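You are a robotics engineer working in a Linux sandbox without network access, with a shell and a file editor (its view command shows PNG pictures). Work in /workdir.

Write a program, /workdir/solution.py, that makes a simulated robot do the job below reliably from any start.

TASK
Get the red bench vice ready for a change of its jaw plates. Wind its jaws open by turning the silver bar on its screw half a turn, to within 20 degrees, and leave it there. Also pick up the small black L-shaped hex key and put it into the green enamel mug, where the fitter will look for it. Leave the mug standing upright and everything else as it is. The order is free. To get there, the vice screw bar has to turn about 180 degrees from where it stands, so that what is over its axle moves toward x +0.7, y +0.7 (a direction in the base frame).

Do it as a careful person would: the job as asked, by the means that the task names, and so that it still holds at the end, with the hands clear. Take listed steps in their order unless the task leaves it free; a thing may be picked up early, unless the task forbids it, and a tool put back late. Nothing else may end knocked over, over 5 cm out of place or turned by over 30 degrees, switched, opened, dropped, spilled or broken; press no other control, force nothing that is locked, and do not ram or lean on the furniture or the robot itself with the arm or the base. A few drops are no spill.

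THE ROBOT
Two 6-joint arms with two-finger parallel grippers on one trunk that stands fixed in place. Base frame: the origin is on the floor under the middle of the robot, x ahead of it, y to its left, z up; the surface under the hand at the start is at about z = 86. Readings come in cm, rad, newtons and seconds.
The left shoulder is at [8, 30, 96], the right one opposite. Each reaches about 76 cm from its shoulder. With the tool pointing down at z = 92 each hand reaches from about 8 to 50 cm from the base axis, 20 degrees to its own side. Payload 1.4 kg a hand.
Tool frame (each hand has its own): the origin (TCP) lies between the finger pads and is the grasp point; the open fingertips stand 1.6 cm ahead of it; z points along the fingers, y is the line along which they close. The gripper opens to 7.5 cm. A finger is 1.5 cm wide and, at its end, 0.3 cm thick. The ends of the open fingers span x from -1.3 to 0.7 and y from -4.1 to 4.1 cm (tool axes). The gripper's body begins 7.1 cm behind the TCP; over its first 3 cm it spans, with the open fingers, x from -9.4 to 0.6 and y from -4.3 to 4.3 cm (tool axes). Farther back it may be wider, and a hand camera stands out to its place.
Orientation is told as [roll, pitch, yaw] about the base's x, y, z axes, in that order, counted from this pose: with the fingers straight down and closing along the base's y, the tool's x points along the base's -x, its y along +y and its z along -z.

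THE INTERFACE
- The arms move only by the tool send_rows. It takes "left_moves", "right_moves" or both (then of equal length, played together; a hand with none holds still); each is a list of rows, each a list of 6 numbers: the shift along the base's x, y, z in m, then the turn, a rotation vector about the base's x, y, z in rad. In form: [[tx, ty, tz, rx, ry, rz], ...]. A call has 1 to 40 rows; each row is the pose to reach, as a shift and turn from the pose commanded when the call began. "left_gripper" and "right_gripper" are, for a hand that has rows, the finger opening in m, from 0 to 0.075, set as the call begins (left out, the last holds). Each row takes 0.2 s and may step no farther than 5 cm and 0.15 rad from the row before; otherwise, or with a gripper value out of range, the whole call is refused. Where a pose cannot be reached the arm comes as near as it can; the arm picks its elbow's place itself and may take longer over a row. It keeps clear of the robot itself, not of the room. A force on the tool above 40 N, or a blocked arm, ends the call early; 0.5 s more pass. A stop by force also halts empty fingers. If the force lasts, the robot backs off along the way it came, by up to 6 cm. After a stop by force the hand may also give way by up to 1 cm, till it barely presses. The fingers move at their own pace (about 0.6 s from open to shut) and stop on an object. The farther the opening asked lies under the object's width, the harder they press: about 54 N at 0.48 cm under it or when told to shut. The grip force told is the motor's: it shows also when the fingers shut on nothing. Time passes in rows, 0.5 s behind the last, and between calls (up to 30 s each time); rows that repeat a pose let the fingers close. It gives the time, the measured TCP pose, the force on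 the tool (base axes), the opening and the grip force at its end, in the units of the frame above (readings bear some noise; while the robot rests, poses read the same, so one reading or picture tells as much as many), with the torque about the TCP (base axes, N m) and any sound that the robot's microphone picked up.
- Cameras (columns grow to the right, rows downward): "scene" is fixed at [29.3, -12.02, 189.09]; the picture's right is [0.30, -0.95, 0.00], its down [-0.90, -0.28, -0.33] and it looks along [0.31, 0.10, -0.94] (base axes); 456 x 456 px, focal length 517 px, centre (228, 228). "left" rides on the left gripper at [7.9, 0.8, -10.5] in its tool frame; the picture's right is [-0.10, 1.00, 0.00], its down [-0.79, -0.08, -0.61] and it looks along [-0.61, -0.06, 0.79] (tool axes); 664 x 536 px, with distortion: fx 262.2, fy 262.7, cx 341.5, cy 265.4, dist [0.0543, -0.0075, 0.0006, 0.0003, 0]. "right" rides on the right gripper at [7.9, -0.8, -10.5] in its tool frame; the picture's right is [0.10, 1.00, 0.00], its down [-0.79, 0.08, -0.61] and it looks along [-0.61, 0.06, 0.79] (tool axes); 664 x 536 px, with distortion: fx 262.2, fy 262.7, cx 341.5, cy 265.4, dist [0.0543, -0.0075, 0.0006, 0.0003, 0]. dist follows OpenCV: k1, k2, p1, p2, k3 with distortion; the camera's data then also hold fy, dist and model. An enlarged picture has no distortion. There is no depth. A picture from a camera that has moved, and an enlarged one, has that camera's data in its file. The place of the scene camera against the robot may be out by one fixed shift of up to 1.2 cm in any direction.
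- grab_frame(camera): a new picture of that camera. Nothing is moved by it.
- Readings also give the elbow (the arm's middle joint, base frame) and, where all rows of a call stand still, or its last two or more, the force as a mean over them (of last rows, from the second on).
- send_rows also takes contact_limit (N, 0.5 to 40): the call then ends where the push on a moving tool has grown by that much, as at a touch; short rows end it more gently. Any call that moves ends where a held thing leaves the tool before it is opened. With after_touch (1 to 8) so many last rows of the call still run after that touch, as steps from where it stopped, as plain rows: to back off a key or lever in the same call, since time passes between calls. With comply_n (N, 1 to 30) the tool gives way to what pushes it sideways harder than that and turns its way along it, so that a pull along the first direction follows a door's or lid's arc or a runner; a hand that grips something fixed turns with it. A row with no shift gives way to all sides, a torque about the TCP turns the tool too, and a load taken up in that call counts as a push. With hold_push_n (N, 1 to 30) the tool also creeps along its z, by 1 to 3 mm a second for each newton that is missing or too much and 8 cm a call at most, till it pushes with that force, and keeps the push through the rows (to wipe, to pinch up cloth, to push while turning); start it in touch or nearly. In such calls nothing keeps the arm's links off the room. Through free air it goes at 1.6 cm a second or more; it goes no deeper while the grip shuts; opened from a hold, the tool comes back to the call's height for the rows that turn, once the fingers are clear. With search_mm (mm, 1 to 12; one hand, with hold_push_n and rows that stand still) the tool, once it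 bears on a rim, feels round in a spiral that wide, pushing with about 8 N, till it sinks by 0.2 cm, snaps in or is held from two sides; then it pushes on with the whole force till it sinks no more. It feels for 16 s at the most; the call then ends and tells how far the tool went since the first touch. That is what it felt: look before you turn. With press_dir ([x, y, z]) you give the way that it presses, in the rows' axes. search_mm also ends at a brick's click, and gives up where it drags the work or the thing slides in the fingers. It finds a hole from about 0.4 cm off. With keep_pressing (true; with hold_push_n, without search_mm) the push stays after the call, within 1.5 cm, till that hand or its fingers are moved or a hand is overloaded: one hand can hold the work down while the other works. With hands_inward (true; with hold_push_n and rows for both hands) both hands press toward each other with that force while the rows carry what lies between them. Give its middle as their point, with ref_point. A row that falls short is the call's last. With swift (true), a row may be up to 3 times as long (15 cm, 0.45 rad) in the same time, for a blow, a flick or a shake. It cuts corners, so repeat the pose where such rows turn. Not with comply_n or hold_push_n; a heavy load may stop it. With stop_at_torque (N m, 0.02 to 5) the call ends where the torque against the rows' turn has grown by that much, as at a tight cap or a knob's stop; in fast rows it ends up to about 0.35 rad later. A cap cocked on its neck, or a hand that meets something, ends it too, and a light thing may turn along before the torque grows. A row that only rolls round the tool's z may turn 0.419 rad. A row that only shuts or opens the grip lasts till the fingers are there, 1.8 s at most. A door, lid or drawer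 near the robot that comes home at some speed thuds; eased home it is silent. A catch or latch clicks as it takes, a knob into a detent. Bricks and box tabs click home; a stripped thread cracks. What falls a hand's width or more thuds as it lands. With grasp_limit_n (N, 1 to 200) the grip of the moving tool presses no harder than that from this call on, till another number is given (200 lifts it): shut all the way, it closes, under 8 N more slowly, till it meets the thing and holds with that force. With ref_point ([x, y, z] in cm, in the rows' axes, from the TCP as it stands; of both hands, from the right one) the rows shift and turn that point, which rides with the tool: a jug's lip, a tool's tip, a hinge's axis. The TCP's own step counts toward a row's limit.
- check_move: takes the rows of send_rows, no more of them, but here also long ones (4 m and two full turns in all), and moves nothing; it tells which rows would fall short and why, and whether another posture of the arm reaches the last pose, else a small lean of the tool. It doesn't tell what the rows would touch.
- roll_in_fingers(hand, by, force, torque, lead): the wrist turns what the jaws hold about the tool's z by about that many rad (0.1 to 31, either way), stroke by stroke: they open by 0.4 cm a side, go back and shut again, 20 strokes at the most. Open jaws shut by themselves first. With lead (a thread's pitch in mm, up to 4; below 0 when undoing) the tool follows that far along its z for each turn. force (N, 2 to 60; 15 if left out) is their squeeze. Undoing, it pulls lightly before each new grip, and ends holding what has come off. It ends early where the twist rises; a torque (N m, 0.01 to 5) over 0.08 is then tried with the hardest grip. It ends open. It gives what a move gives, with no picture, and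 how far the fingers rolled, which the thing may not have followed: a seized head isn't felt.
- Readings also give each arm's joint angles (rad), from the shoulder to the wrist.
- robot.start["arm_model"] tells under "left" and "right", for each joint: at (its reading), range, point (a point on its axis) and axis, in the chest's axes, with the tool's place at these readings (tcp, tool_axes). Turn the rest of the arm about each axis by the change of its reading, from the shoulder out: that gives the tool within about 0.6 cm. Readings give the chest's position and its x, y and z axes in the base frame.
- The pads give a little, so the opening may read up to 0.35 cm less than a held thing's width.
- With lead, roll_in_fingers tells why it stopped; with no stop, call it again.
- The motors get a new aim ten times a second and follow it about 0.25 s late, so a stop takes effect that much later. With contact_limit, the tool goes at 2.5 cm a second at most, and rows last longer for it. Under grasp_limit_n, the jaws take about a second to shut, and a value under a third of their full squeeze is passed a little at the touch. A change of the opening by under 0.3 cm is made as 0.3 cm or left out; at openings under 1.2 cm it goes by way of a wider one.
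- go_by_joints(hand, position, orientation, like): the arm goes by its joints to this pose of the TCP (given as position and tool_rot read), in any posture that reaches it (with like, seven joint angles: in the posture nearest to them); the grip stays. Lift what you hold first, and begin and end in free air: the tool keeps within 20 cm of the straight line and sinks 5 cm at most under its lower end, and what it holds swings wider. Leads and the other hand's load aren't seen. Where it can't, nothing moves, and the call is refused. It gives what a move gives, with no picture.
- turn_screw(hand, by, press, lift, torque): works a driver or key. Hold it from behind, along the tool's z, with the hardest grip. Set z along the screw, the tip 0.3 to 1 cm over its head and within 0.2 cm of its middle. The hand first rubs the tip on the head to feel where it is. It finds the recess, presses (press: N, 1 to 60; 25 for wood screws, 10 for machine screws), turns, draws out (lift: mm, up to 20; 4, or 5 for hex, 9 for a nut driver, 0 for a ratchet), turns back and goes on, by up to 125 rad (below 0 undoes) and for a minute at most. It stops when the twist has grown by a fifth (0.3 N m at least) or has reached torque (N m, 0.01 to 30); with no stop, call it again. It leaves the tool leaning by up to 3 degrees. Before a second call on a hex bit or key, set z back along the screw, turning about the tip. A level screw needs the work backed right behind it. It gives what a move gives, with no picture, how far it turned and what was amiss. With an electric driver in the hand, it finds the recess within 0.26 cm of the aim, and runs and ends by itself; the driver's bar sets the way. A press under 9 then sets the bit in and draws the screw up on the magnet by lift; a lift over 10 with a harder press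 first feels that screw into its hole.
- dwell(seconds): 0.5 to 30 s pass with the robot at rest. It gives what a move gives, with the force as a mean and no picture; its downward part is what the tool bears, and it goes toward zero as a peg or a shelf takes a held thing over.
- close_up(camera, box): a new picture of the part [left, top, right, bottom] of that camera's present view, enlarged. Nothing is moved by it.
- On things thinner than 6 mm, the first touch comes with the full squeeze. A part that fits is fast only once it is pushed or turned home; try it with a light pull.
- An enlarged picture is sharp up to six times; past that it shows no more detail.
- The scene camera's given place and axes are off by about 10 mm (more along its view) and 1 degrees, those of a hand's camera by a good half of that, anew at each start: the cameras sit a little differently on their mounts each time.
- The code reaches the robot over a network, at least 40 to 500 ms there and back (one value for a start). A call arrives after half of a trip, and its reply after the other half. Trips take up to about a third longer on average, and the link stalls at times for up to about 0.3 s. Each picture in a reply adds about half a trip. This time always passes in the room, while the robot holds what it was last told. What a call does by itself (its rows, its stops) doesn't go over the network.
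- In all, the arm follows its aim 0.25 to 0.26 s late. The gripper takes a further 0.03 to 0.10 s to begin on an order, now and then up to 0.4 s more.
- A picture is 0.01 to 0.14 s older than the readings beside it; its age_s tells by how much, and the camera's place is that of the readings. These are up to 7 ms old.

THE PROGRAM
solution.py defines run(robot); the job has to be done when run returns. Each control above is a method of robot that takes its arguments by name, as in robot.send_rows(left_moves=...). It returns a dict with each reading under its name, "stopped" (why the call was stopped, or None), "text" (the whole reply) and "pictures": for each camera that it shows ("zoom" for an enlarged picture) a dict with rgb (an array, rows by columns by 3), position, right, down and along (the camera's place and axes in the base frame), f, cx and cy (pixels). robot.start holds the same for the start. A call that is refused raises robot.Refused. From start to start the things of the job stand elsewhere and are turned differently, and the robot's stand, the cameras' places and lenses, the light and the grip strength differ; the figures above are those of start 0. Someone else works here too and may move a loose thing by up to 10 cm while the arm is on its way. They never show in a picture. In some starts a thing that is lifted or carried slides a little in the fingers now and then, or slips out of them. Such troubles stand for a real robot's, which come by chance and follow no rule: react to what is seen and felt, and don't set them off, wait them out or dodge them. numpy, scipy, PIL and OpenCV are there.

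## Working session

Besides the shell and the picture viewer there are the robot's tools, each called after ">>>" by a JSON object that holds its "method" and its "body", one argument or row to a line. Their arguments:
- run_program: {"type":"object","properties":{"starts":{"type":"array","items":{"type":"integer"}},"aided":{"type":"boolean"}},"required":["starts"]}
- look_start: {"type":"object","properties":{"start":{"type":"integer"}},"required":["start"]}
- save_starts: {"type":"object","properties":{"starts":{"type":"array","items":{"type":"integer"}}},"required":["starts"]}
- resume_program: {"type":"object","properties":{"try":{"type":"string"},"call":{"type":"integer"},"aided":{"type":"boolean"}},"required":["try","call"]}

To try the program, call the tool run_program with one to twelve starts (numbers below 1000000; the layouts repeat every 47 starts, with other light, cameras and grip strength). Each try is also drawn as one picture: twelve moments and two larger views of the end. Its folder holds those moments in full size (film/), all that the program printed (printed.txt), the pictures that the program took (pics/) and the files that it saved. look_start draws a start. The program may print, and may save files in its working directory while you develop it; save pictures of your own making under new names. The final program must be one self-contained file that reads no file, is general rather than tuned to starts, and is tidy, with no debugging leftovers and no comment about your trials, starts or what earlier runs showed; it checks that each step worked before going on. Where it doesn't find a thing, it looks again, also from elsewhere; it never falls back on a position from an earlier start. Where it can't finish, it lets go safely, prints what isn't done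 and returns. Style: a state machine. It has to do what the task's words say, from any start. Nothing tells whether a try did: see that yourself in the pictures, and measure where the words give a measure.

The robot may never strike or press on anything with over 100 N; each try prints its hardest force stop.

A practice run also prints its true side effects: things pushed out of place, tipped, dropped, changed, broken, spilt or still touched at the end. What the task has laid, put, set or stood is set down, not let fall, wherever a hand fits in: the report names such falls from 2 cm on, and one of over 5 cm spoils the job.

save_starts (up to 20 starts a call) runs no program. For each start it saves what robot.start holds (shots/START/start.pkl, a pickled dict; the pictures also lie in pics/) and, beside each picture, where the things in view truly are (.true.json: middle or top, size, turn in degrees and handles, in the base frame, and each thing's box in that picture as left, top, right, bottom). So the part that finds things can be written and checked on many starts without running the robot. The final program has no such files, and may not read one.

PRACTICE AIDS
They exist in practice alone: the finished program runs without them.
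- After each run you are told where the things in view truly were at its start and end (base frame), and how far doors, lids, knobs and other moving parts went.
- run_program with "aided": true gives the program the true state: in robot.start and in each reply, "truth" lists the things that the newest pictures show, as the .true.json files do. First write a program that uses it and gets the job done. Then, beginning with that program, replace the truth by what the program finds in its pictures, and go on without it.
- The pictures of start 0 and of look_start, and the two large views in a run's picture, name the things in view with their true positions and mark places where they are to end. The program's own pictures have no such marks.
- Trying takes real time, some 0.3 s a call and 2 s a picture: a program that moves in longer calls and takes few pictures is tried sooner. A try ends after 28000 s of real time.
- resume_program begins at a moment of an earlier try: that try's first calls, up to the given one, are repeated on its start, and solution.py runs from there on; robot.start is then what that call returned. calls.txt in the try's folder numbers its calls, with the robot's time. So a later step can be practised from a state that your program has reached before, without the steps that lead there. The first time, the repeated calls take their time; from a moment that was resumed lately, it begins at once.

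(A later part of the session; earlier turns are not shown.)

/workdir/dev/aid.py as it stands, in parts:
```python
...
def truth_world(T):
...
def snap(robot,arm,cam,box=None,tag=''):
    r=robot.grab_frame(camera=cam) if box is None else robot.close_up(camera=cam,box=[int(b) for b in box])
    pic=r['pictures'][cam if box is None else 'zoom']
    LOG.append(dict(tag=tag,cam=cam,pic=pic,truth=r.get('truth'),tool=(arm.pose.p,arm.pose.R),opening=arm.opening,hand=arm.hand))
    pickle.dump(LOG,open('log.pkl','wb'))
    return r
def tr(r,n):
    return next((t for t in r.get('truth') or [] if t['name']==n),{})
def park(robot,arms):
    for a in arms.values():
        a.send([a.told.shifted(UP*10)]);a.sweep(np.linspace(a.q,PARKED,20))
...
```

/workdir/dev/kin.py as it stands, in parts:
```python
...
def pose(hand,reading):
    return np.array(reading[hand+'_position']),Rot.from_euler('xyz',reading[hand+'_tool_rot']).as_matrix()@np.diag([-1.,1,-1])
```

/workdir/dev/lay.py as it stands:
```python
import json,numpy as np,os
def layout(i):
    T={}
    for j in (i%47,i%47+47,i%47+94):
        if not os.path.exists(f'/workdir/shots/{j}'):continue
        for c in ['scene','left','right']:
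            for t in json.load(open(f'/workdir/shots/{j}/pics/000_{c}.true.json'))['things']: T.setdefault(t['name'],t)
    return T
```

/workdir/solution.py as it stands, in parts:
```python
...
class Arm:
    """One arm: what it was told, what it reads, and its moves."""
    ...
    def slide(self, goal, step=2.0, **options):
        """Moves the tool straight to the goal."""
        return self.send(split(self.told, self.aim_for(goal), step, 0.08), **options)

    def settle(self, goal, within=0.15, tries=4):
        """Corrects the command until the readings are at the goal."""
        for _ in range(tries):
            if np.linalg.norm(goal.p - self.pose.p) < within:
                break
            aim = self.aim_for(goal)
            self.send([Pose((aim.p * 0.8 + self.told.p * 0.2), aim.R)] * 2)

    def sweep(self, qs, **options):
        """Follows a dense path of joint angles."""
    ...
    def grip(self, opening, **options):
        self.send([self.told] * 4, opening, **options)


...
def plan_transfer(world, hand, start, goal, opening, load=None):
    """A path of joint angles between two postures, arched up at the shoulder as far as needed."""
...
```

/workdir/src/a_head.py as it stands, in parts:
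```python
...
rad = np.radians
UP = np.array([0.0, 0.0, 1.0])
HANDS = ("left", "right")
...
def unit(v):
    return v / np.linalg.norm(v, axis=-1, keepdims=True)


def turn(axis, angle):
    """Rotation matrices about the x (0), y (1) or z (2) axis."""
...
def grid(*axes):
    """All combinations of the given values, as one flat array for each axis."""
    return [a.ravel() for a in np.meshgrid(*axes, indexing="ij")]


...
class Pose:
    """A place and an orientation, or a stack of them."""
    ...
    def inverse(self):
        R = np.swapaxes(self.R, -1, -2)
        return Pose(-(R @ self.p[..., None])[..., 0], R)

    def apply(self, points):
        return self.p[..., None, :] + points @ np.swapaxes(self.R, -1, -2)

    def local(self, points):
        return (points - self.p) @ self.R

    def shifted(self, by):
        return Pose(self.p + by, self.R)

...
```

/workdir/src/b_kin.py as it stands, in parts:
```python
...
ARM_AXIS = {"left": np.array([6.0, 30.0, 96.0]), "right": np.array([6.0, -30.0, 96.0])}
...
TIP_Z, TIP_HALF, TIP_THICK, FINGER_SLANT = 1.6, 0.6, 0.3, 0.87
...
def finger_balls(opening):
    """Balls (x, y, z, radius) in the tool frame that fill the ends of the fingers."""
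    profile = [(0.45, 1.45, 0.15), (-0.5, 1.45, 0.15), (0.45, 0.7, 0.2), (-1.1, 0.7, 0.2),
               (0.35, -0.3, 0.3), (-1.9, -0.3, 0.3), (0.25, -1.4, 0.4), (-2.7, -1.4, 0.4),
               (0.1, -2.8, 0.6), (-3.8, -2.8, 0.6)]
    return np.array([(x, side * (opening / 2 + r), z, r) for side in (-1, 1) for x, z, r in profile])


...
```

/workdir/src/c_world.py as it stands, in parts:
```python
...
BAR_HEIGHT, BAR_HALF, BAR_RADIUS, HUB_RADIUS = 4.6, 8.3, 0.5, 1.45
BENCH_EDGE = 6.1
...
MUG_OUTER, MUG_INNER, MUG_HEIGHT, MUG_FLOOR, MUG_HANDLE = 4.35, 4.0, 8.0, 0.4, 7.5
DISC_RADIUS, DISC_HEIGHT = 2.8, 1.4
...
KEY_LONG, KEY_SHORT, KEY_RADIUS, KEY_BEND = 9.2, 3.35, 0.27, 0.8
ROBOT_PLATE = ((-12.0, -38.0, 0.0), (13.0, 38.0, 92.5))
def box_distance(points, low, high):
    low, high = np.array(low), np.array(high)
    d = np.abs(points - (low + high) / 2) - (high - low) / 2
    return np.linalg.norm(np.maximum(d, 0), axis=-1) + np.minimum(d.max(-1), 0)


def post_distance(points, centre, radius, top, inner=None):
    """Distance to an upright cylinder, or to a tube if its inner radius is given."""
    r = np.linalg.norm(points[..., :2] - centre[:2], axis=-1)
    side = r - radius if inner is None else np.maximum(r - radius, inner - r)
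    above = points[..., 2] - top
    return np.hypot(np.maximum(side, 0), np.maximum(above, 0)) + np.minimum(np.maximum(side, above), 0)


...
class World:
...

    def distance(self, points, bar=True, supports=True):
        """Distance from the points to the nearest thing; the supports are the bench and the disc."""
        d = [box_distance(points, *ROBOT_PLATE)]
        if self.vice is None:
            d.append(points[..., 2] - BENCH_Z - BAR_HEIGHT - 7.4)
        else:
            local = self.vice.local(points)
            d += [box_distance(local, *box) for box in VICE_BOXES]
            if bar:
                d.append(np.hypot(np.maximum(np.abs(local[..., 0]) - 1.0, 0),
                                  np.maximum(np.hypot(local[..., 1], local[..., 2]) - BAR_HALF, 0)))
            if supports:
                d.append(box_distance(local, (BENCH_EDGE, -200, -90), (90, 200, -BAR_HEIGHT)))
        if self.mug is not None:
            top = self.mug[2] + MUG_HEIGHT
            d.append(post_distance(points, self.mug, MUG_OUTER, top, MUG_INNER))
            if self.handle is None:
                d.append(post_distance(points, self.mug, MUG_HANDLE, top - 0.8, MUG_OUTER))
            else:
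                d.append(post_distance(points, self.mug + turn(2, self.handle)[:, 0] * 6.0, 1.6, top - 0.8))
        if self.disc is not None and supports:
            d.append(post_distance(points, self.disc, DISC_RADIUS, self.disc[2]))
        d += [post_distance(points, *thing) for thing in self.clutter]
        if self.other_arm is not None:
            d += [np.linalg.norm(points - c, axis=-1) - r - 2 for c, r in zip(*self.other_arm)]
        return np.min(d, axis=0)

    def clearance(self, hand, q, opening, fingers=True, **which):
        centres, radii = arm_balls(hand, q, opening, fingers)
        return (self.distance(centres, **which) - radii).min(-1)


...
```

```bash
cd /workdir && cat dev/search2.py dev/tile.py dev/tri.py; cat shots/0/pics/000_scene.true.json | head -c 3000; python3 - <<'E'
import sys;sys.path.insert(0,'dev')
from lay import layout
import numpy as np
for i in range(47):
    T=layout(i);b=T['vice screw bar'];y=np.arctan2(-b['axis'][1],-b['axis'][0]);c=np.array(b['centre'])
    R=np.array([[np.cos(y),-np.sin(y)],[np.sin(y),np.cos(y)]])
    def L(n,k):
        if n not in T:return None
        p=np.array(T[n][k][:2]);return p.round(0).tolist(),((p-c[:2])@R).round(0).tolist()
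    print(i,round(np.degrees(y)),c[:2].round(0),'key',L('hex key','centre'),T.get('hex key',{}).get('yaw'),'mug',L('mug','top'),T.get('mug',{}).get('yaw'))
E
```

```text
import sys;sys.path.insert(0,'dev')
from kin import *
from lay import layout
Z=np.array([0,0,1.]);rad=np.radians
def hand_spheres(w,hand):
    S=[]
    for s in(-1,1):
        for x,z,t in[(.45,1.45,.15),(-.5,1.45,.15),(.35,-.3,.3),(-1.9,-.3,.3),(.1,-2.5,.55),(-3.6,-2.5,.55),(-.4,-5.8,1.1),(-4.4,-5.8,1.1),(-8.8,-6,1.1)]:
            S.append([x,s*(w/2+t),z,t])
        for x in(-.9,-4.4,-7.9): S.append([x,s*2.9,-8.6,1.6])
    S+=[[-4.4,0,-12,3.2],[-4.4,0,-16.6,4],[9.2,.9 if hand=='left' else -.9,-12.3,1.9],[6,0,-13,.8],[3,0,-13,.8]]
    return np.array(S)
def body(hand,q,w):
    p,R,(S,E,J,W)=fk(hand,q);H=hand_spheres(w,hand)
    P=np.concatenate([p[:,None]+np.einsum('nij,sj->nsi',R,H[:,:3]),np.stack([J,(J+W)/2,J*.7+E*.3,J*.4+E*.6],1)],1)
    r=np.r_[H[:,3]+np.clip(-H[:,2]*.12,0,1.5),5.5,5.5,5,5]
    return P,r
def clear(P,r,T):
    b=np.array(T['vice screw bar']['centre']);u=-np.array(T['vice screw bar']['axis']);u/=np.linalg.norm(u);v=np.cross(Z,u)
    L=np.stack([(P-b)@u,(P-b)@v,P[...,2]],-1)
    def box(lo,hi):
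        d=np.abs(L-(np.array(lo)+hi)/2)-(np.array(hi)-lo)/2
        return np.linalg.norm(np.maximum(d,0),axis=-1)+np.minimum(d.max(-1),0)
    d=np.min([box([6,-200,0],[80,20,86]),box([5,-7.2,93],[10.3,7.2,98]),box([3,-4,86],[11.5,4,98]),box([1.6,-4,86],[19.3,4,93.3]),box([6.6,-8.6,80],[19.3,8.6,88]),box([-1.4,-8.4,89.2],[1.4,8.4,92])],0)
    m=np.array(T['mug']['top']);rr=np.linalg.norm(P[...,:2]-m[:2],axis=-1)
    d=np.minimum(d,np.hypot(np.maximum(np.abs(rr-4.2)-.2,0),np.maximum(P[...,2]-94,0)))
    pu=b+u*34.6 if 'hardened punch' not in T else np.array(T['hardened punch']['centre'])
    d=np.minimum(d,np.hypot(np.maximum(np.linalg.norm(P[...,:2]-pu[:2],axis=-1)-2,0),np.maximum(P[...,2]-91,0)))
    return (d-r).min(-1)
pit,a4,a5=np.meshgrid(rad(np.arange(85,181,5)),rad(np.arange(-60,61,10)),rad(np.arange(-110,111,10)),indexing='ij')
M=(rot(1,pit)@rot(0,a4)@rot(2,a5)).reshape(-1,3,3)
G=np.array([0,0,.9])
def place(T,hand,phi,hang=8.6):
    kt=np.array([np.sin(rad(phi)),0,np.cos(rad(phi))])
    m=np.array(T['mug']['top']);az=np.arctan2(*(m-BASE[hand])[1::-1])
    R=rot(2,az)@M
    k=R@kt;ok=-k[:,2]>np.cos(rad(40));R=R[ok];k=k[ok]
    if not len(R):return None
    best=None
    for lift in(0.5,1.5):
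      for back in(0,1.5):
        mid=m-back*np.array([np.cos(az),np.sin(az),0])
        tip=mid+Z*lift+k*[1,1,0]*hang*.3
        p=tip-k*hang-R@G;q,s=ik(hand,p,R);ok=s>.08
        if not ok.any():continue
        c=clear(*body(hand,q[ok],.5),T);tilt=np.degrees(np.arccos(-k[ok,2]));cost=np.where(c>.3,tilt+lift*5+back*5,999);i=np.argmin(cost)
        if cost[i]<999 and(best is None or cost[i]<best[0]):best=(round(cost[i]),round(tilt[i]),lift,back,np.degrees([q[ok][i,1:4].sum(),q[ok][i,4],q[ok][i,5]]).round().tolist())
    return best
PHI=np.arange(-100,111,10);PSI=np.arange(-60,61,10);YAW=np.arange(-90,91,10)
def grasps(T,hand):
    d=np.array(T['hardness sample']['centre']);d[2]=87.7
    ya,phi,psi,sg=[a.ravel() for a in np.meshgrid(rad(T['hex key']['yaw']+YAW),rad(np.abs(PHI)),rad(PSI),[0],indexing='ij')]
    sg=np.meshgrid(YAW,np.sign(PHI+.1),PSI,indexing='ij')[1].ravel()
    K=rot(2,ya);R=K@rot(0,psi)@rot(1,np.pi/2+phi)@rot(2,np.where(sg>0,np.pi,0))
    p=d+K@np.array([-3.8,-1.25,0])-R@G;q,s=ik(hand,p,R)
    c=clear(*body(hand,q,1.8),T)
    return ((s>.08)&(c>0)).reshape(len(YAW),len(PHI),len(PSI))
if __name__=='__main__':
  for i in range(47):
    T=layout(i)
    if 'mug' not in T or 'hardness sample' not in T: print(i,'no mug');continue
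    g={h:grasps(T,h) for h in BASE};pl={h:[place(T,h,f) if f>=30 else None for f in PHI] for h in BASE}
    opts=[]
    for yi,dy in enumerate(YAW):
        if dy==0:turn=(0,)
        else:
            t=[(abs(PSI[b])*.6+abs(dy)*.1+15,h,int(PHI[a]),int(PSI[b])) for h in BASE for a,b in zip(*np.nonzero(g[h][yi]&g[h][9]))]
            if not t:continue
            turn=min(t)
        for h in BASE:
            for a,b in zip(*np.nonzero(g[h][yi])):
                if pl[h][a]:opts.append((turn[0]+pl[h][a][0]+abs(PSI[b])*.6,int(dy),turn[1:],h,int(PHI[a]),int(PSI[b]),pl[h][a][1:]))
    opts.sort(key=lambda o:o[0]);d=[o for o in opts if o[1]==0]
    print(i,T['hex key']['yaw'],opts[0][1:] if opts else ('NONE',{h:[int(f) for f,p in zip(PHI,pl[h]) if p] for h in BASE}),'| direct',d[0][3:6] if d and opts[0][1] else '')
import sys,cv2,numpy as np
def tile(files,out,cols,H=None):
    ims=[cv2.imread(f) if isinstance(f,str) else f for f in files]
    if H: ims=[cv2.resize(i,(int(i.shape[1]*H/i.shape[0]),H),interpolation=cv2.INTER_AREA if H<i.shape[0] else cv2.INTER_CUBIC) for i in ims]
    h=max(i.shape[0] for i in ims); w=max(i.shape[1] for i in ims)
    ims=[cv2.copyMakeBorder(i,0,h-i.shape[0],0,w-i.shape[1],0) for i in ims]
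    for i,f in zip(ims,files):
        if isinstance(f,str): cv2.putText(i,f.split('/')[-1][:-4],(4,14),0,0.45,(0,255,255),1)
    while len(ims)%cols: ims.append(ims[0]*0)
    cv2.imwrite(out,np.vstack([np.hstack(ims[i:i+cols]) for i in range(0,len(ims),cols)]))
if __name__=='__main__':
    tile(sys.argv[4:],sys.argv[1],int(sys.argv[2]),int(sys.argv[3]) or None)
import json,numpy as np,cv2,sys
def cam(f):
    c=json.load(open(f+'.json'));c={k:np.array(v) if isinstance(v,list) else v for k,v in c.items()};c['im']=cv2.imread(f+'.png');return c
def rect(c,o,u,z,lo=(-4,-10),hi=(24,10),s=32):
    v=np.cross([0,0,1],u)
    U,V=np.meshgrid(np.arange(lo[0],hi[0],1/s),np.arange(hi[1],lo[1],-1/s))
    P=o+U[...,None]*u+V[...,None]*v;P[...,2]=z;d=P-c['position'];w=d@c['along']
    im=cv2.remap(c['im'],(d@c['right']/w*c['f']+c['cx']).astype('f4'),(d@c['down']/w*c['f']+c['cy']).astype('f4'),cv2.INTER_CUBIC)
    for a in range(lo[0],hi[0],2):
        cv2.putText(im,str(a),((a-lo[0])*s,12),0,.4,(0,255,255))
        for b in range(lo[1],hi[1],2):cv2.circle(im,((a-lo[0])*s,(hi[1]-b)*s),1,(0,255,255),-1)
    for b in range(lo[1],hi[1],2):cv2.putText(im,str(b),(0,(hi[1]-b)*s),0,.4,(0,255,255))
    d=c['position']-o;print(d@u,d@v,c['position'][2])
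    return im
A=cam('runs/005_start12/pics/001_zoom');B=cam('runs/006_start44/pics/006_zoom')
cv2.imwrite('dev/t.png',np.hstack([rect(A,np.array([42,15,0.]),np.array([1.,0,0]),90.6),rect(B,np.array([50,-13,0.]),np.array([0,1.,0]),90.6)]))
{"time_s": 0.0, "things": [{"name": "vice screw bar", "centre": [68.6, 9.2, 90.6], "handles": [[68.4, 9.3, 90.6]], "moves": "turns", "axis": [-0.71, 0.71, 0.0], "pivot": [69.7, 8.1, 90.6], "now": 0.0, "shut_open": [0.0, 200.0], "box": [172, 152, 210, 218]}, {"name": "hex key", "centre": [60.7, -12.5, 87.0], "size": [9.5, 3.6, 0.5], "yaw": -51.0, "tilt": 27, "foot_top_z": [85.9, 88.1], "handles": [[59.0, -12.6, 87.7]], "box": [262, 240, 304, 269]}, {"name": "mug", "top": [77.1, -24.7, 86.4], "size": [5.7, 5.7], "yaw": 30.0}, {"name": "shop rag", "centre": [61.9, -36.4, 86.3], "corners": [[71.7, -34.4, 86.2], [59.9, -26.8, 86.1], [52.0, -38.5, 86.1], [63.9, -45.9, 86.1]], "top_z": 87.7, "own_corners": [[52.0, -38.5, 86.1], [52.5, -38.9, 86.3], [52.6, -38.6, 86.4], [52.6, -38.0, 86.6]], "lies_open": 0.27, "box": [349, 237, 449, 335]}, {"name": "hardness sample", "centre": [60.6, -12.5, 86.7], "size": [5.6, 5.6, 1.4], "yaw": -45.0, "tilt": 0, "foot_top_z": [86.0, 87.4], "box": [267, 241, 295, 269]}, {"name": "drills drawer", "centre": [72.0, -22.5, 73.1], "handles": [[58.3, -8.8, 74.0]], "moves": "slides", "axis": [-0.71, 0.71, 0.0], "now": 0.0, "shut_open": [0.0, 41.6], "box": [222, 190, 342, 402]}, {"name": "enamel mug", "centre": [78.4, -24.0, 90.0], "size": [11.8, 8.6, 8.0], "yaw": 30.0, "tilt": 0, "foot_top_z": [86.0, 94.0], "handles": [[83.3, -21.2, 91.1]], "box": [338, 158, 389, 219]}, {"name": "vice jaw", "centre": [73.9, 3.9, 93.0], "moves": "slides", "axis": [-0.71, 0.71, 0.0], "now": 0.0, "shut_open": [0.0, 8.0], "box": [191, 123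, 280, 197]}, {"name": "clamps drawer", "centre": [26.0, -68.4, 73.1], "handles": [[12.4, -54.8, 74.0]], "moves": "slides", "axis": [-0.71, 0.71, 0.0], "now": 0.0, "shut_open": [0.0, 41.6]}]}0 -45 [69.  9.] key ([61.0, -12.0], [10.0, -21.0]) -51.0 mug ([77.0, -25.0], [30.0, -18.0]) 30.0
1 90 [ 50. -13.] key ([64.0, 4.0], [17.0, -14.0]) 84.0 mug ([52.0, 28.0], [41.0, -2.0]) -63.0
2 -45 [ 44. -16.] key ([48.0, -36.0], [17.0, -12.0]) -51.0 mug ([67.0, -41.0], [35.0, -2.0]) 180.0
3 0 [52.  5.] key ([65.0, -16.0], [13.0, -21.0]) -6.0 mug ([79.0, -14.0], [27.0, -19.0]) -52.0
4 -45 [69.  9.] key ([60.0, -12.0], [9.0, -21.0]) -51.0 mug ([81.0, -21.0], [30.0, -12.0]) 86.0
5 45 [47.  5.] key ([71.0, 6.0], [17.0, -16.0]) 39.0 mug ([82.0, 32.0], [44.0, -5.0]) -74.0
6 0 [52. 15.] key ([61.0, -6.0], [9.0, -21.0]) -6.0 mug ([79.0, 7.0], [27.0, -8.0]) -3.0
7 -45 [62.  2.] key ([54.0, -20.0], [11.0, -21.0]) -51.0 mug ([75.0, -37.0], [37.0, -18.0]) -122.0
8 -45 [ 47. -19.] key ([50.0, -51.0], [24.0, -21.0]) -51.0 mug ([59.0, -44.0], [26.0, -9.0]) -71.0
9 90 [ 50. -13.] key ([71.0, 13.0], [26.0, -21.0]) 84.0 mug ([56.0, 21.0], [34.0, -5.0]) 106.0
10 -45 [ 44. -16.] key ([39.0, -40.0], [14.0, -21.0]) -51.0 mug ([52.0, -49.0], [30.0, -18.0]) 41.0
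11 90 [ 50. -13.] key ([64.0, 4.0], [17.0, -14.0]) 84.0 mug ([66.0, 25.0], [38.0, -16.0]) -28.0
12 0 [42. 15.] key ([51.0, -6.0], [9.0, -21.0]) -6.0 mug ([66.0, 5.0], [24.0, -10.0]) -38.0
13 -45 [69.  9.] key ([68.0, -15.0], [17.0, -17.0]) -51.0 mug ([76.0, -30.0], [33.0, -22.0]) 127.0
14 -45 [69.  9.] key ([62.0, -14.0], [11.0, -21.0]) -51.0 mug ([75.0, -23.0], [27.0, -18.0]) 110.0
15 0 [47. 10.] key ([56.0, -11.0], [9.0, -21.0]) -6.0 mug ([77.0, -11.0], [30.0, -21.0]) 145.0
16 0 [42. 15.] key ([62.0, -6.0], [20.0, -21.0]) -6.0 mug ([74.0, 10.0], [32.0, -5.0]) -167.0
17 90 [ 50. -13.] key ([61.0, 4.0], [17.0, -11.0]) 84.0 mug ([54.0, 31.0], [44.0, -4.0]) -79.0
18 0 [42. 15.] key ([62.0, -6.0], [20.0, -21.0]) -6.0 mug ([78.0, -4.0], [36.0, -18.0]) -13.0
19 90 [ 50. -13.] key ([71.0, 9.0], [22.0, -21.0]) 84.0 mug ([61.0, 37.0], [50.0, -11.0]) 90.0
20 90 [ 50. -13.] key ([64.0, 4.0], [17.0, -14.0]) 84.0 mug ([56.0, 31.0], [44.0, -6.0]) 156.0
21 -45 [69.  9.] key ([63.0, -15.0], [13.0, -21.0]) -51.0 mug ([81.0, -22.0], [31.0, -13.0]) 173.0
22 -45 [62.  2.] key ([57.0, -23.0], [14.0, -21.0]) -51.0 mug None None
23 0 [47. 15.] key ([57.0, -6.0], [10.0, -21.0]) -6.0 mug ([74.0, 5.0], [27.0, -10.0]) -153.0
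24 0 [42. 20.] key ([53.0, -1.0], [11.0, -21.0]) -6.0 mug None None
25 -45 [ 40. -19.] key ([43.0, -51.0], [25.0, -21.0]) -51.0 mug ([62.0, -49.0], [36.0, -6.0]) 173.0
26 45 [47. -2.] key ([68.0, 2.0], [17.0, -12.0]) 39.0 mug ([66.0, 26.0], [33.0, 7.0]) -92.0
27 0 [42. 20.] key ([55.0, -1.0], [13.0, -21.0]) -6.0 mug ([80.0, 8.0], [38.0, -12.0]) 92.0
28 0 [42. 10.] key ([51.0, -11.0], [9.0, -21.0]) -6.0 mug ([74.0, -6.0], [32.0, -16.0]) 149.0
29 90 [ 50. -13.] key ([63.0, 4.0], [17.0, -13.0]) 84.0 mug ([48.0, 13.0], [26.0, 2.0]) -128.0
30 90 [ 50. -13.] key ([65.0, 4.0], [17.0, -15.0]) 84.0 mug ([63.0, 28.0], [41.0, -13.0]) 162.0
31 0 [42. 10.] key ([59.0, -3.0], [17.0, -13.0]) -6.0 mug ([74.0, -6.0], [32.0, -16.0]) -6.0
32 0 [47. 10.] key ([58.0, -11.0], [11.0, -21.0]) -6.0 mug ([74.0, 1.0], [27.0, -9.0]) -141.0
33 0 [42. 10.] key ([59.0, -7.0], [17.0, -17.0]) -6.0 mug ([74.0, 3.0], [32.0, -7.0]) 92.0
34 0 [47. 20.] key ([56.0, -1.0], [9.0, -21.0]) -6.0 mug ([72.0, 3.0], [25.0, -17.0]) -120.0
35 90 [ 50. -13.] key ([71.0, 9.0], [22.0, -21.0]) 84.0 mug ([52.0, 23.0], [36.0, -1.0]) -170.0
36 90 [ 50. -13.] key ([62.0, 4.0], [17.0, -12.0]) 84.0 mug ([49.0, 13.0], [26.0, 1.0]) -19.0
37 -45 [ 40. -19.] key ([40.0, -43.0], [17.0, -17.0]) -51.0 mug ([64.0, -53.0], [41.0, -7.0]) -99.0
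38 -45 [ 37. -23.] key ([38.0, -46.0], [17.0, -15.0]) -51.0 mug ([59.0, -55.0], [39.0, -7.0]) -170.0
39 90 [ 50. -13.] key ([71.0, 12.0], [24.0, -21.0]) 84.0 mug ([78.0, 29.0], [42.0, -28.0]) -168.0
40 0 [37. 15.] key ([50.0, -6.0], [13.0, -21.0]) -6.0 mug ([61.0, 10.0], [24.0, -5.0]) -26.0
41 0 [52.  5.] key ([64.0, -16.0], [12.0, -21.0]) -6.0 mug ([79.0, -6.0], [27.0, -11.0]) -97.0
42 -45 [62.  2.] key ([62.0, -21.0], [17.0, -16.0]) -51.0 mug None None
43 0 [42. 15.] key ([51.0, -6.0], [9.0, -21.0]) -6.0 mug ([66.0, -3.0], [24.0, -18.0]) -18.0
44 90 [ 50. -13.] key ([65.0, 4.0], [17.0, -15.0]) 84.0 mug ([54.0, 31.0], [44.0, -4.0]) 21.0
45 -45 [62.  2.] key ([55.0, -21.0], [12.0, -21.0]) -51.0 mug ([76.0, -40.0], [40.0, -20.0]) 123.0
46 -45 [69.  9.] key ([68.0, -15.0], [17.0, -17.0]) -51.0 mug None None
```

View /workdir/start0/pics/000_scene.png

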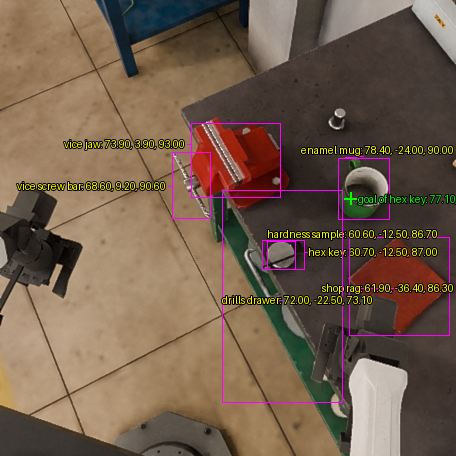

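```bash
cd /workdir && cat > src/e_keyplan.py <<'E'
# ------------------------------------------------------------------ planning for the key

KEY_POINTS = np.array([(-x, 0, 0) for x in np.linspace(KEY_LONG, 0.6, 7)]
                      + [(0, y, 0) for y in np.linspace(0.6, KEY_SHORT, 3)])
# Where the key may be gripped: the point, and the leg's direction there.
GRIPS = [((-8.4, 0, 0), (1, 0, 0)), ((-1.7, 0, 0), (-1, 0, 0)), ((0, 2.1, 0), (0, -1, 0)), ((-4.6, 0, 0), (1, 0, 0))]
GRIP_OPENING, FULL_BITE = 2.0, 0.8


@dataclass
class Grasp:
    hand: str
    tool: Pose
    held: Pose      # the key in the tool's frame
    cost: float
    bite: float     # how far the fingertips reach past the key's axis
    info: tuple = ()


def tip_corners(opening):
    return np.array([(x, side * (opening / 2 + t), z) for side in (-1, 1)
                     for x, t, z in ((TIP_HALF, TIP_THICK, TIP_Z), (-TIP_HALF, TIP_THICK, TIP_Z),
                                     (TIP_HALF, 0, TIP_Z), (-TIP_HALF, 0, TIP_Z),
                                     (-TIP_HALF - FINGER_SLANT, 0.4, TIP_Z - 1), (TIP_HALF, 0.4, TIP_Z - 1),
                                     (-TIP_HALF - 2 * FINGER_SLANT, 0.55, TIP_Z - 2))])


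def grasps_of(world, key, hands=HANDS, grips=GRIPS):
    """The reachable ways to take the key, the surest first."""
    tilt, lean, side = grid(rad(np.arange(-50, 51, 10)), rad(np.arange(-60, 61, 7.5)), [-1, 1])
    found = []
    for number, (point, direction) in enumerate(grips):
        leg = key.R @ np.array(direction, float)
        level = unit(np.cross(UP, leg))
        y = np.cos(tilt)[:, None] * level + np.sin(tilt)[:, None] * np.cross(leg, level)
        down = np.cross(y, leg)
        z = np.cos(lean)[:, None] * down + np.sin(lean)[:, None] * leg
        y = y * side[:, None]
        R = np.stack([np.cross(y, z), y, z], -1)
        tips = Pose(key.p + key.R @ point - R @ (0, 0, TIP_Z), R).shifted(-down * (TIP_HALF * np.abs(np.sin(lean)))[:, None])
        bite = np.zeros(len(R))
        for depth in np.arange(0.05, FULL_BITE + 0.01, 0.05):
            corners = tips.shifted(down * depth).apply(np.vstack([tip_corners(GRIP_OPENING), tip_corners(0.5)]))
            free = world.support_distance(corners).min(-1) > -0.01
            bite = np.where(free & (bite > depth - 0.06), depth, bite)
        tool = tips.shifted(down * bite[:, None])
        for hand in hands:
            q, slack = inverse(hand, tool)
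            slack = np.minimum(slack, inverse(hand, tool.shifted(UP * 3 - z * 2))[1])
            ok = np.flatnonzero((slack > 0.06) & (bite > 0.04))
            room = world.clearance(hand, q[ok], GRIP_OPENING, fingers=False)
            fingers = finger_balls(GRIP_OPENING)
            room = np.minimum(room, 1.0 + (world.distance(tool[ok].apply(fingers[:, :3]), supports=False) - fingers[:, 3]).min(-1))
            cost = (np.abs(tilt[ok]) * 2 + np.abs(lean[ok]) * 0.5 + 2.0 * (FULL_BITE - bite[ok])
                    + 5 * np.maximum(0.2 - slack[ok], 0) + 0.7 * np.maximum(2.5 - room, 0))
            found += [Grasp(hand, tool[i], tool[i].inverse() @ key, c, bite[i], (number, round(np.degrees(tilt[i])), round(np.degrees(lean[i])), side[i], round(r, 1)))
                      for i, c, r in zip(ok, cost, room) if r > 1.0]
    return sorted(found, key=lambda grasp: grasp.cost)


PLACING_TURNS = (lambda pitch, swing, roll: turn(1, pitch) @ turn(0, swing) @ turn(2, roll))(
    *grid(rad(np.arange(80, 181, 5)), rad(np.arange(-45, 46, 15)), rad(np.arange(-110, 111, 10))))


def plan_placing(world, hand, held):
    """The tool's pose that sets the held key deepest and safest into the mug, and its cost."""
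    toward = world.mug - ARM_AXIS[hand]
    R = turn(2, np.arctan2(toward[1], toward[0])) @ PLACING_TURNS
    R = R[np.abs((R @ held.R[:, 0])[:, 2]) > np.cos(rad(55))]
    points = held.apply(KEY_POINTS) @ np.swapaxes(R, 1, 2)
    height = points[..., 2] - points[..., 2].min(1, keepdims=True)
    best = (np.inf, None, None)
    for lift in np.arange(0.0, 3.6, 0.5):
        if best[0] < lift:
            break
        inside = (height + lift + MUG_FLOOR + KEY_RADIUS < MUG_HEIGHT + 0.5)[..., None]
        middle = (np.where(inside, points, np.inf).min(1) + np.where(inside, points, -np.inf).max(1)) / 2
        play = MUG_INNER - KEY_RADIUS - (np.linalg.norm((points - middle[:, None])[..., :2], axis=-1) * inside[..., 0]).max(1)
        middle[:, 2] = points[..., 2].min(1) - lift - MUG_FLOOR - KEY_RADIUS
        tool = Pose(world.mug - middle, R)
        q, slack = inverse(hand, tool)
        slack = np.minimum(slack, inverse(hand, tool.shifted(UP * (MUG_HEIGHT + 1.5 - lift)))[1])
        ok = np.flatnonzero((slack > 0.04) & (play > 0.6))
        if len(ok):
            room = np.minimum(world.clearance(hand, q[ok], 1.5, fingers=False) - 0.7, world.clearance(hand, q[ok], 1.5))
            cost = lift + np.maximum(1.8 - play[ok], 0) + 5 * np.maximum(0.15 - slack[ok], 0) + 1.5 * np.maximum(1.0 - room, 0)
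            cost[room < 0.2] = np.inf
            if cost.min() < best[0]:
                i = cost.argmin()
                best = (cost[i], tool[ok[i]], (lift, round(play[ok[i]], 1), round(room[i], 1), round(slack[ok[i]], 2), np.degrees([q[ok[i], 1:4].sum(), q[ok[i], 4], q[ok[i], 5]]).round().tolist()))
    return best


def plan_pick(world, hands=HANDS):
    """The best grasp from which the key can go straight into the mug."""
    best, known = (np.inf, None, None), {}
    for grasp in grasps_of(world, world.key, hands):
        if grasp.cost > best[0]:
            break
        kind = (grasp.hand, grasp.info[0], *np.round(grasp.held.R[:, 0], 2))
        if kind not in known:
            known[kind] = plan_placing(world, grasp.hand, grasp.held)
        if grasp.cost + known[kind][0] < best[0]:
            best = (grasp.cost + known[kind][0], grasp, known[kind])
    return best
E
python3 - <<'E'
import re
s=open('/workdir/src/c_world.py').read()
s=s.replace('''    def distance(self, points, bar=True, supports=True):
        """Distance from the points to the nearest thing; the supports are the bench and the disc."""
        d = [box_distance(points, *ROBOT_PLATE)]
''','''    def support_distance(self, points):
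        """Distance from the points to the bench or the disc."""
        d = box_distance(self.vice.local(points), (BENCH_EDGE, -200, -90), (90, 200, -BAR_HEIGHT))
        if self.disc is not None:
            d = np.minimum(d, post_distance(points, self.disc, DISC_RADIUS, self.disc[2]))
        return d

    def distance(self, points, bar=True, supports=True):
        """Distance from the points to the nearest thing; the supports are the bench and the disc."""
        d = [box_distance(points, *ROBOT_PLATE)]
''')
s=s.replace('''                d.append(box_distance(local, (BENCH_EDGE, -200, -90), (90, 200, -BAR_HEIGHT)))
        if self.mug''','''                d.append(self.support_distance(points))
        if self.mug''')
s=s.replace('''        if self.disc is not None and supports:
            d.append(post_distance(points, self.disc, DISC_RADIUS, self.disc[2]))
''','')
open('/workdir/src/c_world.py','w').write(s)
E
cat > dev/S.py <<'E'
import glob,sys
sys.path.insert(0,'/workdir/dev')
for f in sorted(glob.glob('/workdir/src/[a-y]_*.py'))+['/workdir/dev/aid.py']:
    exec(compile(open(f).read(),f,'exec'))
E
cat > dev/p1.py <<'E'
from S import *
from lay import layout
import time
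for i in range(int(sys.argv[1]),47,2):
    T=layout(i)
    if 'mug' not in T or 'hardness sample' not in T: continue
    w=truth_world(T.values());t=time.time()
    c,g,p=plan_pick(w)
    G=grasps_of(w,w.key)
    print(i,round(T['hex key']['yaw']),'%.1f'%c,*(() if g is None else (g.hand[0],'%.1f b%.2f'%(g.cost,g.bite),[float(x) for x in g.info],'| %.1f'%p[0],[float(x) for x in p[2][:4]],p[2][4])),'|| best %.1f'%G[0].cost,G[0].hand[0],[int(x) for x in G[0].info[:3]],'%.0fs'%(time.time()-t),flush=True)
E
export OMP_NUM_THREADS=1; (python3 dev/p1.py 0 > /tmp/a.txt & python3 dev/p1.py 1 > /tmp/b.txt; wait); cat /tmp/a.txt /tmp/b.txt | sort -k2,2n -k1,1n
```

```text
0 -51 0.5 r 0.5 b0.80 [0.0, 10.0, 15.0, -1.0, 6.6] | 0.0 [0.0, 2.1, 1.2, 0.23] [105.0, -19.0, -1.0] || best 0.5 l [0, 0, 53] 0s
2 -51 1.3 r 0.9 b0.80 [2.0, -10.0, -45.0, -1.0, 2.4] | 0.4 [0.0, 1.9, 0.7, 0.29] [121.0, 22.0, -56.0] || best 0.0 r [0, 0, 0] 2s
4 -51 1.2 r 0.5 b0.80 [0.0, 10.0, 15.0, -1.0, 6.6] | 0.8 [0.5, 1.9, 1.0, 0.1] [100.0, 16.0, 30.0] || best 0.4 l [0, 0, 45] 1s
7 -51 0.1 r 0.1 b0.80 [0.0, 0.0, 7.0, -1.0, 6.2] | 0.0 [0.0, 2.1, 1.3, 0.32] [105.0, -19.0, -1.0] || best 0.1 r [0, 0, 7] 0s
8 -51 0.4 r 0.4 b0.80 [0.0, 0.0, 45.0, 1.0, 3.5] | 0.0 [0.0, 2.2, 1.1, 0.26] [147.0, 20.0, -103.0] || best 0.1 r [0, 0, 7] 0s
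10 -51 0.3 r 0.3 b0.80 [0.0, 0.0, 30.0, 1.0, 6.7] | 0.0 [0.0, 2.2, 1.2, 0.39] [153.0, 37.0, -95.0] || best 0.0 r [0, 0, 0] 1s
13 -51 0.9 r 0.9 b0.80 [0.0, 20.0, 22.0, -1.0, 4.2] | 0.0 [0.0, 2.0, 1.4, 0.19] [111.0, -20.0, -2.0] || best 0.9 r [0, 20, 22] 0s
14 -51 0.5 r 0.5 b0.80 [0.0, 10.0, 22.0, -1.0, 6.6] | 0.0 [0.0, 2.0, 1.4, 0.26] [110.0, -19.0, -2.0] || best 0.5 l [0, 0, 53] 0s
21 -51 1.8 r 0.5 b0.80 [0.0, 10.0, 22.0, -1.0, 6.1] | 1.2 [1.0, 1.7, 1.1, 0.13] [100.0, -3.0, 20.0] || best 0.5 l [0, 0, 60] 1s
25 -51 0.4 r 0.3 b0.80 [0.0, 0.0, 38.0, 1.0, 5.0] | 0.0 [0.0, 2.2, 1.0, 0.32] [147.0, 38.0, -98.0] || best 0.0 r [0, 0, 0] 1s
37 -51 0.5 r 0.5 b0.80 [0.0, 0.0, 53.0, 1.0, 5.0] | 0.1 [0.0, 2.1, 1.0, 0.21] [142.0, 20.0, -103.0] || best 0.0 r [0, 0, 0] 1s
45 -51 0.1 r 0.1 b0.80 [0.0, 0.0, 15.0, -1.0, 6.4] | 0.0 [0.0, 2.1, 1.3, 0.3] [105.0, -19.0, -1.0] || best 0.1 r [0, 0, 15] 0s
3 -6 2.3 r 0.3 b0.80 [0.0, 0.0, 38.0, 1.0, 6.3] | 2.0 [2.0, 1.9, 1.2, 0.15] [116.0, 20.0, -108.0] || best 0.3 r [0, 0, 30] 1s
6 -6 inf || best 0.3 r [0, 0, 30] 1s
12 -6 1.1 l 0.5 b0.80 [0.0, 0.0, 53.0, 1.0, 7.2] | 0.6 [0.5, 1.9, 0.9, 0.17] [137.0, 21.0, -104.0] || best 0.1 r [0, 0, 15] 2s
15 -6 2.0 r 0.4 b0.80 [0.0, 0.0, 45.0, 1.0, 7.1] | 1.7 [1.5, 2.0, 1.0, 0.12] [121.0, 20.0, -107.0] || best 0.1 r [0, 0, 15] 2s
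16 -6 2.0 l 0.5 b0.80 [0.0, 0.0, 53.0, 1.0, 5.1] | 1.5 [1.5, 2.0, 1.2, 0.17] [126.0, 21.0, -105.0] || best 0.3 r [0, 0, 38] 1s
18 -6 2.8 r 0.5 b0.80 [0.0, 0.0, 53.0, 1.0, 5.1] | 2.4 [2.0, 1.8, 1.1, 0.08] [116.0, 21.0, -107.0] || best 0.3 r [0, 0, 38] 1s
23 -6 2.4 l 0.4 b0.80 [0.0, 0.0, 45.0, 1.0, 7.1] | 2.0 [1.5, 1.9, 1.0, 0.07] [125.0, 0.0, -110.0] || best 0.2 r [0, 0, 22] 1s
27 -6 3.8 l 0.5 b0.80 [0.0, 0.0, 53.0, 1.0, 5.7] | 3.4 [3.0, 2.3, 2.2, 0.07] [116.0, 21.0, -107.0] || best 0.3 l [0, 0, 30] 1s
28 -6 1.9 r 0.3 b0.80 [0.0, 0.0, 38.0, 1.0, 6.9] | 1.5 [1.5, 2.0, 1.0, 0.19] [121.0, 20.0, -107.0] || best 0.1 r [0, 0, 7] 4s
31 -6 2.3 r 0.6 b0.80 [0.0, 0.0, 30.0, 1.0, 2.1] | 1.7 [1.5, 1.9, 0.9, 0.18] [121.0, 19.0, -107.0] || best 0.5 r [0, 10, 22] 1s
32 -6 2.5 r 0.5 b0.80 [0.0, 0.0, 53.0, 1.0, 6.4] | 2.0 [2.0, 1.8, 1.3, 0.15] [120.0, 1.0, -110.0] || best 0.2 r [0, 0, 22] 2s
33 -6 2.1 l 0.4 b0.80 [0.0, 0.0, 45.0, 1.0, 5.3] | 1.7 [1.5, 1.9, 0.9, 0.17] [121.0, 21.0, -107.0] || best 0.3 r [0, 0, 30] 1s
34 -6 1.9 l 0.4 b0.80 [0.0, 0.0, 45.0, 1.0, 7.1] | 1.5 [1.5, 1.9, 1.0, 0.14] [125.0, 0.0, -110.0] || best 0.3 l [0, 0, 30] 1s
41 -6 4.0 r 0.5 b0.80 [0.0, 0.0, 60.0, 1.0, 5.8] | 3.4 [3.0, 2.4, 2.4, 0.06] [120.0, 1.0, -109.0] || best 0.3 r [0, 0, 30] 1s
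43 -6 1.0 r 0.5 b0.80 [0.0, 0.0, 53.0, 1.0, 7.2] | 0.5 [0.5, 2.0, 1.0, 0.17] [137.0, 20.0, -104.0] || best 0.1 r [0, 0, 15] 1s
5 39 inf || best 0.5 r [0, 0, 60] 0s
26 39 inf || best 1.2 r [0, 20, 53] 0s
1 84 0.8 l 0.8 b0.55 [2.0, 0.0, 15.0, 1.0, 2.3] | 0.0 [0.0, 1.8, 1.1, 0.78] [127.0, -44.0, 69.0] || best 0.8 l [2, 0, 15] 0s
9 84 2.4 l 2.1 b0.80 [0.0, -50.0, 0.0, -1.0, 2.7] | 0.3 [0.0, 1.8, 0.8, 0.79] [108.0, -43.0, 5.0] || best 1.8 l [0, -50, -7] 1s
11 84 0.9 l 0.9 b0.55 [2.0, 0.0, 15.0, 1.0, 2.1] | 0.0 [0.0, 1.8, 1.1, 0.54] [124.0, -40.0, 72.0] || best 0.9 l [2, 0, 15] 0s
17 84 1.8 l 1.6 b0.50 [2.0, 0.0, 7.0, 1.0, 1.2] | 0.2 [0.0, 1.9, 0.9, 0.52] [140.0, -58.0, 51.0] || best 1.6 l [2, 0, 7] 0s
19 84 3.4 l 2.3 b0.80 [0.0, -50.0, -7.0, -1.0, 2.9] | 1.1 [1.0, 1.8, 0.9, 0.63] [95.0, -7.0, 29.0] || best 1.9 l [0, -50, -15] 1s
20 84 0.6 l 0.6 b0.55 [2.0, 0.0, 15.0, 1.0, 2.5] | 0.0 [0.0, 1.8, 1.1, 0.79] [126.0, -42.0, 70.0] || best 0.6 l [2, 0, 15] 0s
29 84 2.2 l 2.1 b0.45 [1.0, 30.0, 45.0, 1.0, 3.1] | 0.0 [0.0, 1.8, 1.2, 0.17] [168.0, 17.0, -99.0] || best 2.1 l [1, 30, 45] 0s
30 84 0.6 l 0.6 b0.55 [2.0, 0.0, 15.0, 1.0, 2.7] | 0.0 [0.0, 1.8, 1.1, 0.81] [125.0, -41.0, 72.0] || best 0.6 l [2, 0, 15] 0s
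39 84 2.9 l 2.4 b0.80 [0.0, -50.0, 0.0, -1.0, 2.7] | 0.5 [0.0, 1.9, 0.8, 0.11] [100.0, -3.0, 20.0] || best 1.8 l [0, -50, -7] 1sTraceback (most recent call last):
  File "/workdir/dev/p1.py", line 10, in <module>
    print(i,round(T['hex key']['yaw']),'%.1f'%c,*(() if g is None else (g.hand[0],'%.1f b%.2f'%(g.cost,g.bite),[float(x) for x in g.info],'| %.1f'%p[0],[float(x) for x in p[2][:4]],p[2][4])),'|| best %.1f'%G[0].cost,G[0].hand[0],[int(x) for x in G[0].info[:3]],'%.0fs'%(time.time()-t),flush=True)
                                                                                                                                                                                                              ~^^^
IndexError: list index out of range
```

```bash
cd /workdir && cat > dev/ex3.py <<'E'
def px(pic,P):
    d=np.array(P)-pic['position'];w=d@pic['along']
    return np.array([d@pic['right']/w*pic['f']+pic['cx'],d@pic['down']/w*pic['f']+pic['cy']])
def zoom_at(robot,a,cam,pic,P,half,tag):
    H,W=pic['rgb'].shape[:2];hw=half*W/H;c=px(pic,P);c=np.clip(c,[hw+1,half+1],[W-hw-1,H-half-1])
    return snap(robot,a,cam,[c[0]-hw,c[1]-half,c[0]+hw,c[1]+half],tag)
def show(r):
    k=tr(r,'hex key');print('   key',{n:k.get(n) for n in('centre','yaw','tilt','foot_top_z','handles')})
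def run(robot):
    arms={h:Arm(robot,h) for h in HANDS}
    park(robot,arms)
    r=snap(robot,arms['left'],'scene',tag='parked');w=truth_world(robot.start['truth']+r['truth']);sp=r['pictures']['scene']
    for n,P,h in(('vice',w.vice.p+w.vice.R[:,0]*7,70),('key',w.disc,38),('mug',w.mug+UP*5,45)): zoom_at(robot,arms['left'],'scene',sp,P,h,n)
    c,g,p=plan_pick(w);a=arms[g.hand];hand=g.hand;print(hand,g.info,p[2])
    look=g.tool.shifted(UP*3-g.tool.R[:,2]*2)
    a.sweep(plan_transfer(w,hand,a.q,inverse(hand,look)[0],2),opening=GRIP_OPENING);a.settle(look)
    r=snap(robot,a,hand,tag='look');zoom_at(robot,a,hand,r['pictures'][hand],w.disc,110,'lookz')
    a.slide(g.tool,1.0);a.settle(g.tool);print('err',a.pose.p-g.tool.p,a.force)
    r=snap(robot,a,hand,tag='at');zoom_at(robot,a,hand,r['pictures'][hand],a.pose.p+a.pose.R[:,2],80,'atz');show(r)
    a.grip(0);print('width',a.opening,a.reply[hand+'_grasp_force'])
    r=snap(robot,a,hand,tag='shut');show(r)
    a.slide(look,1.0);r=snap(robot,a,hand,tag='lifted');show(r);print('width',a.opening)
    goal=p[1];over=goal.shifted(UP*(MUG_HEIGHT+1.5-p[2][0]))
    a.sweep(plan_transfer(w,hand,a.q,inverse(hand,over)[0],.5,g.held.apply(KEY_POINTS)));a.settle(over)
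    r=snap(robot,a,hand,tag='over');show(r);print('width',a.opening)
    if a.opening<.2:return
    ok=a.slide(goal,1.0,contact_limit=8);print(ok,'err',a.pose.p-goal.p,a.force)
    r=snap(robot,a,hand,tag='in');show(r)
    a.grip(1.5);r=snap(robot,a,hand,tag='free');show(r)
    a.slide(over);r=snap(robot,a,hand,tag='out');show(r)
E
cat src/[a-e]_*.py dev/aid.py dev/ex3.py > solution.py
```

```text
(no output)
```

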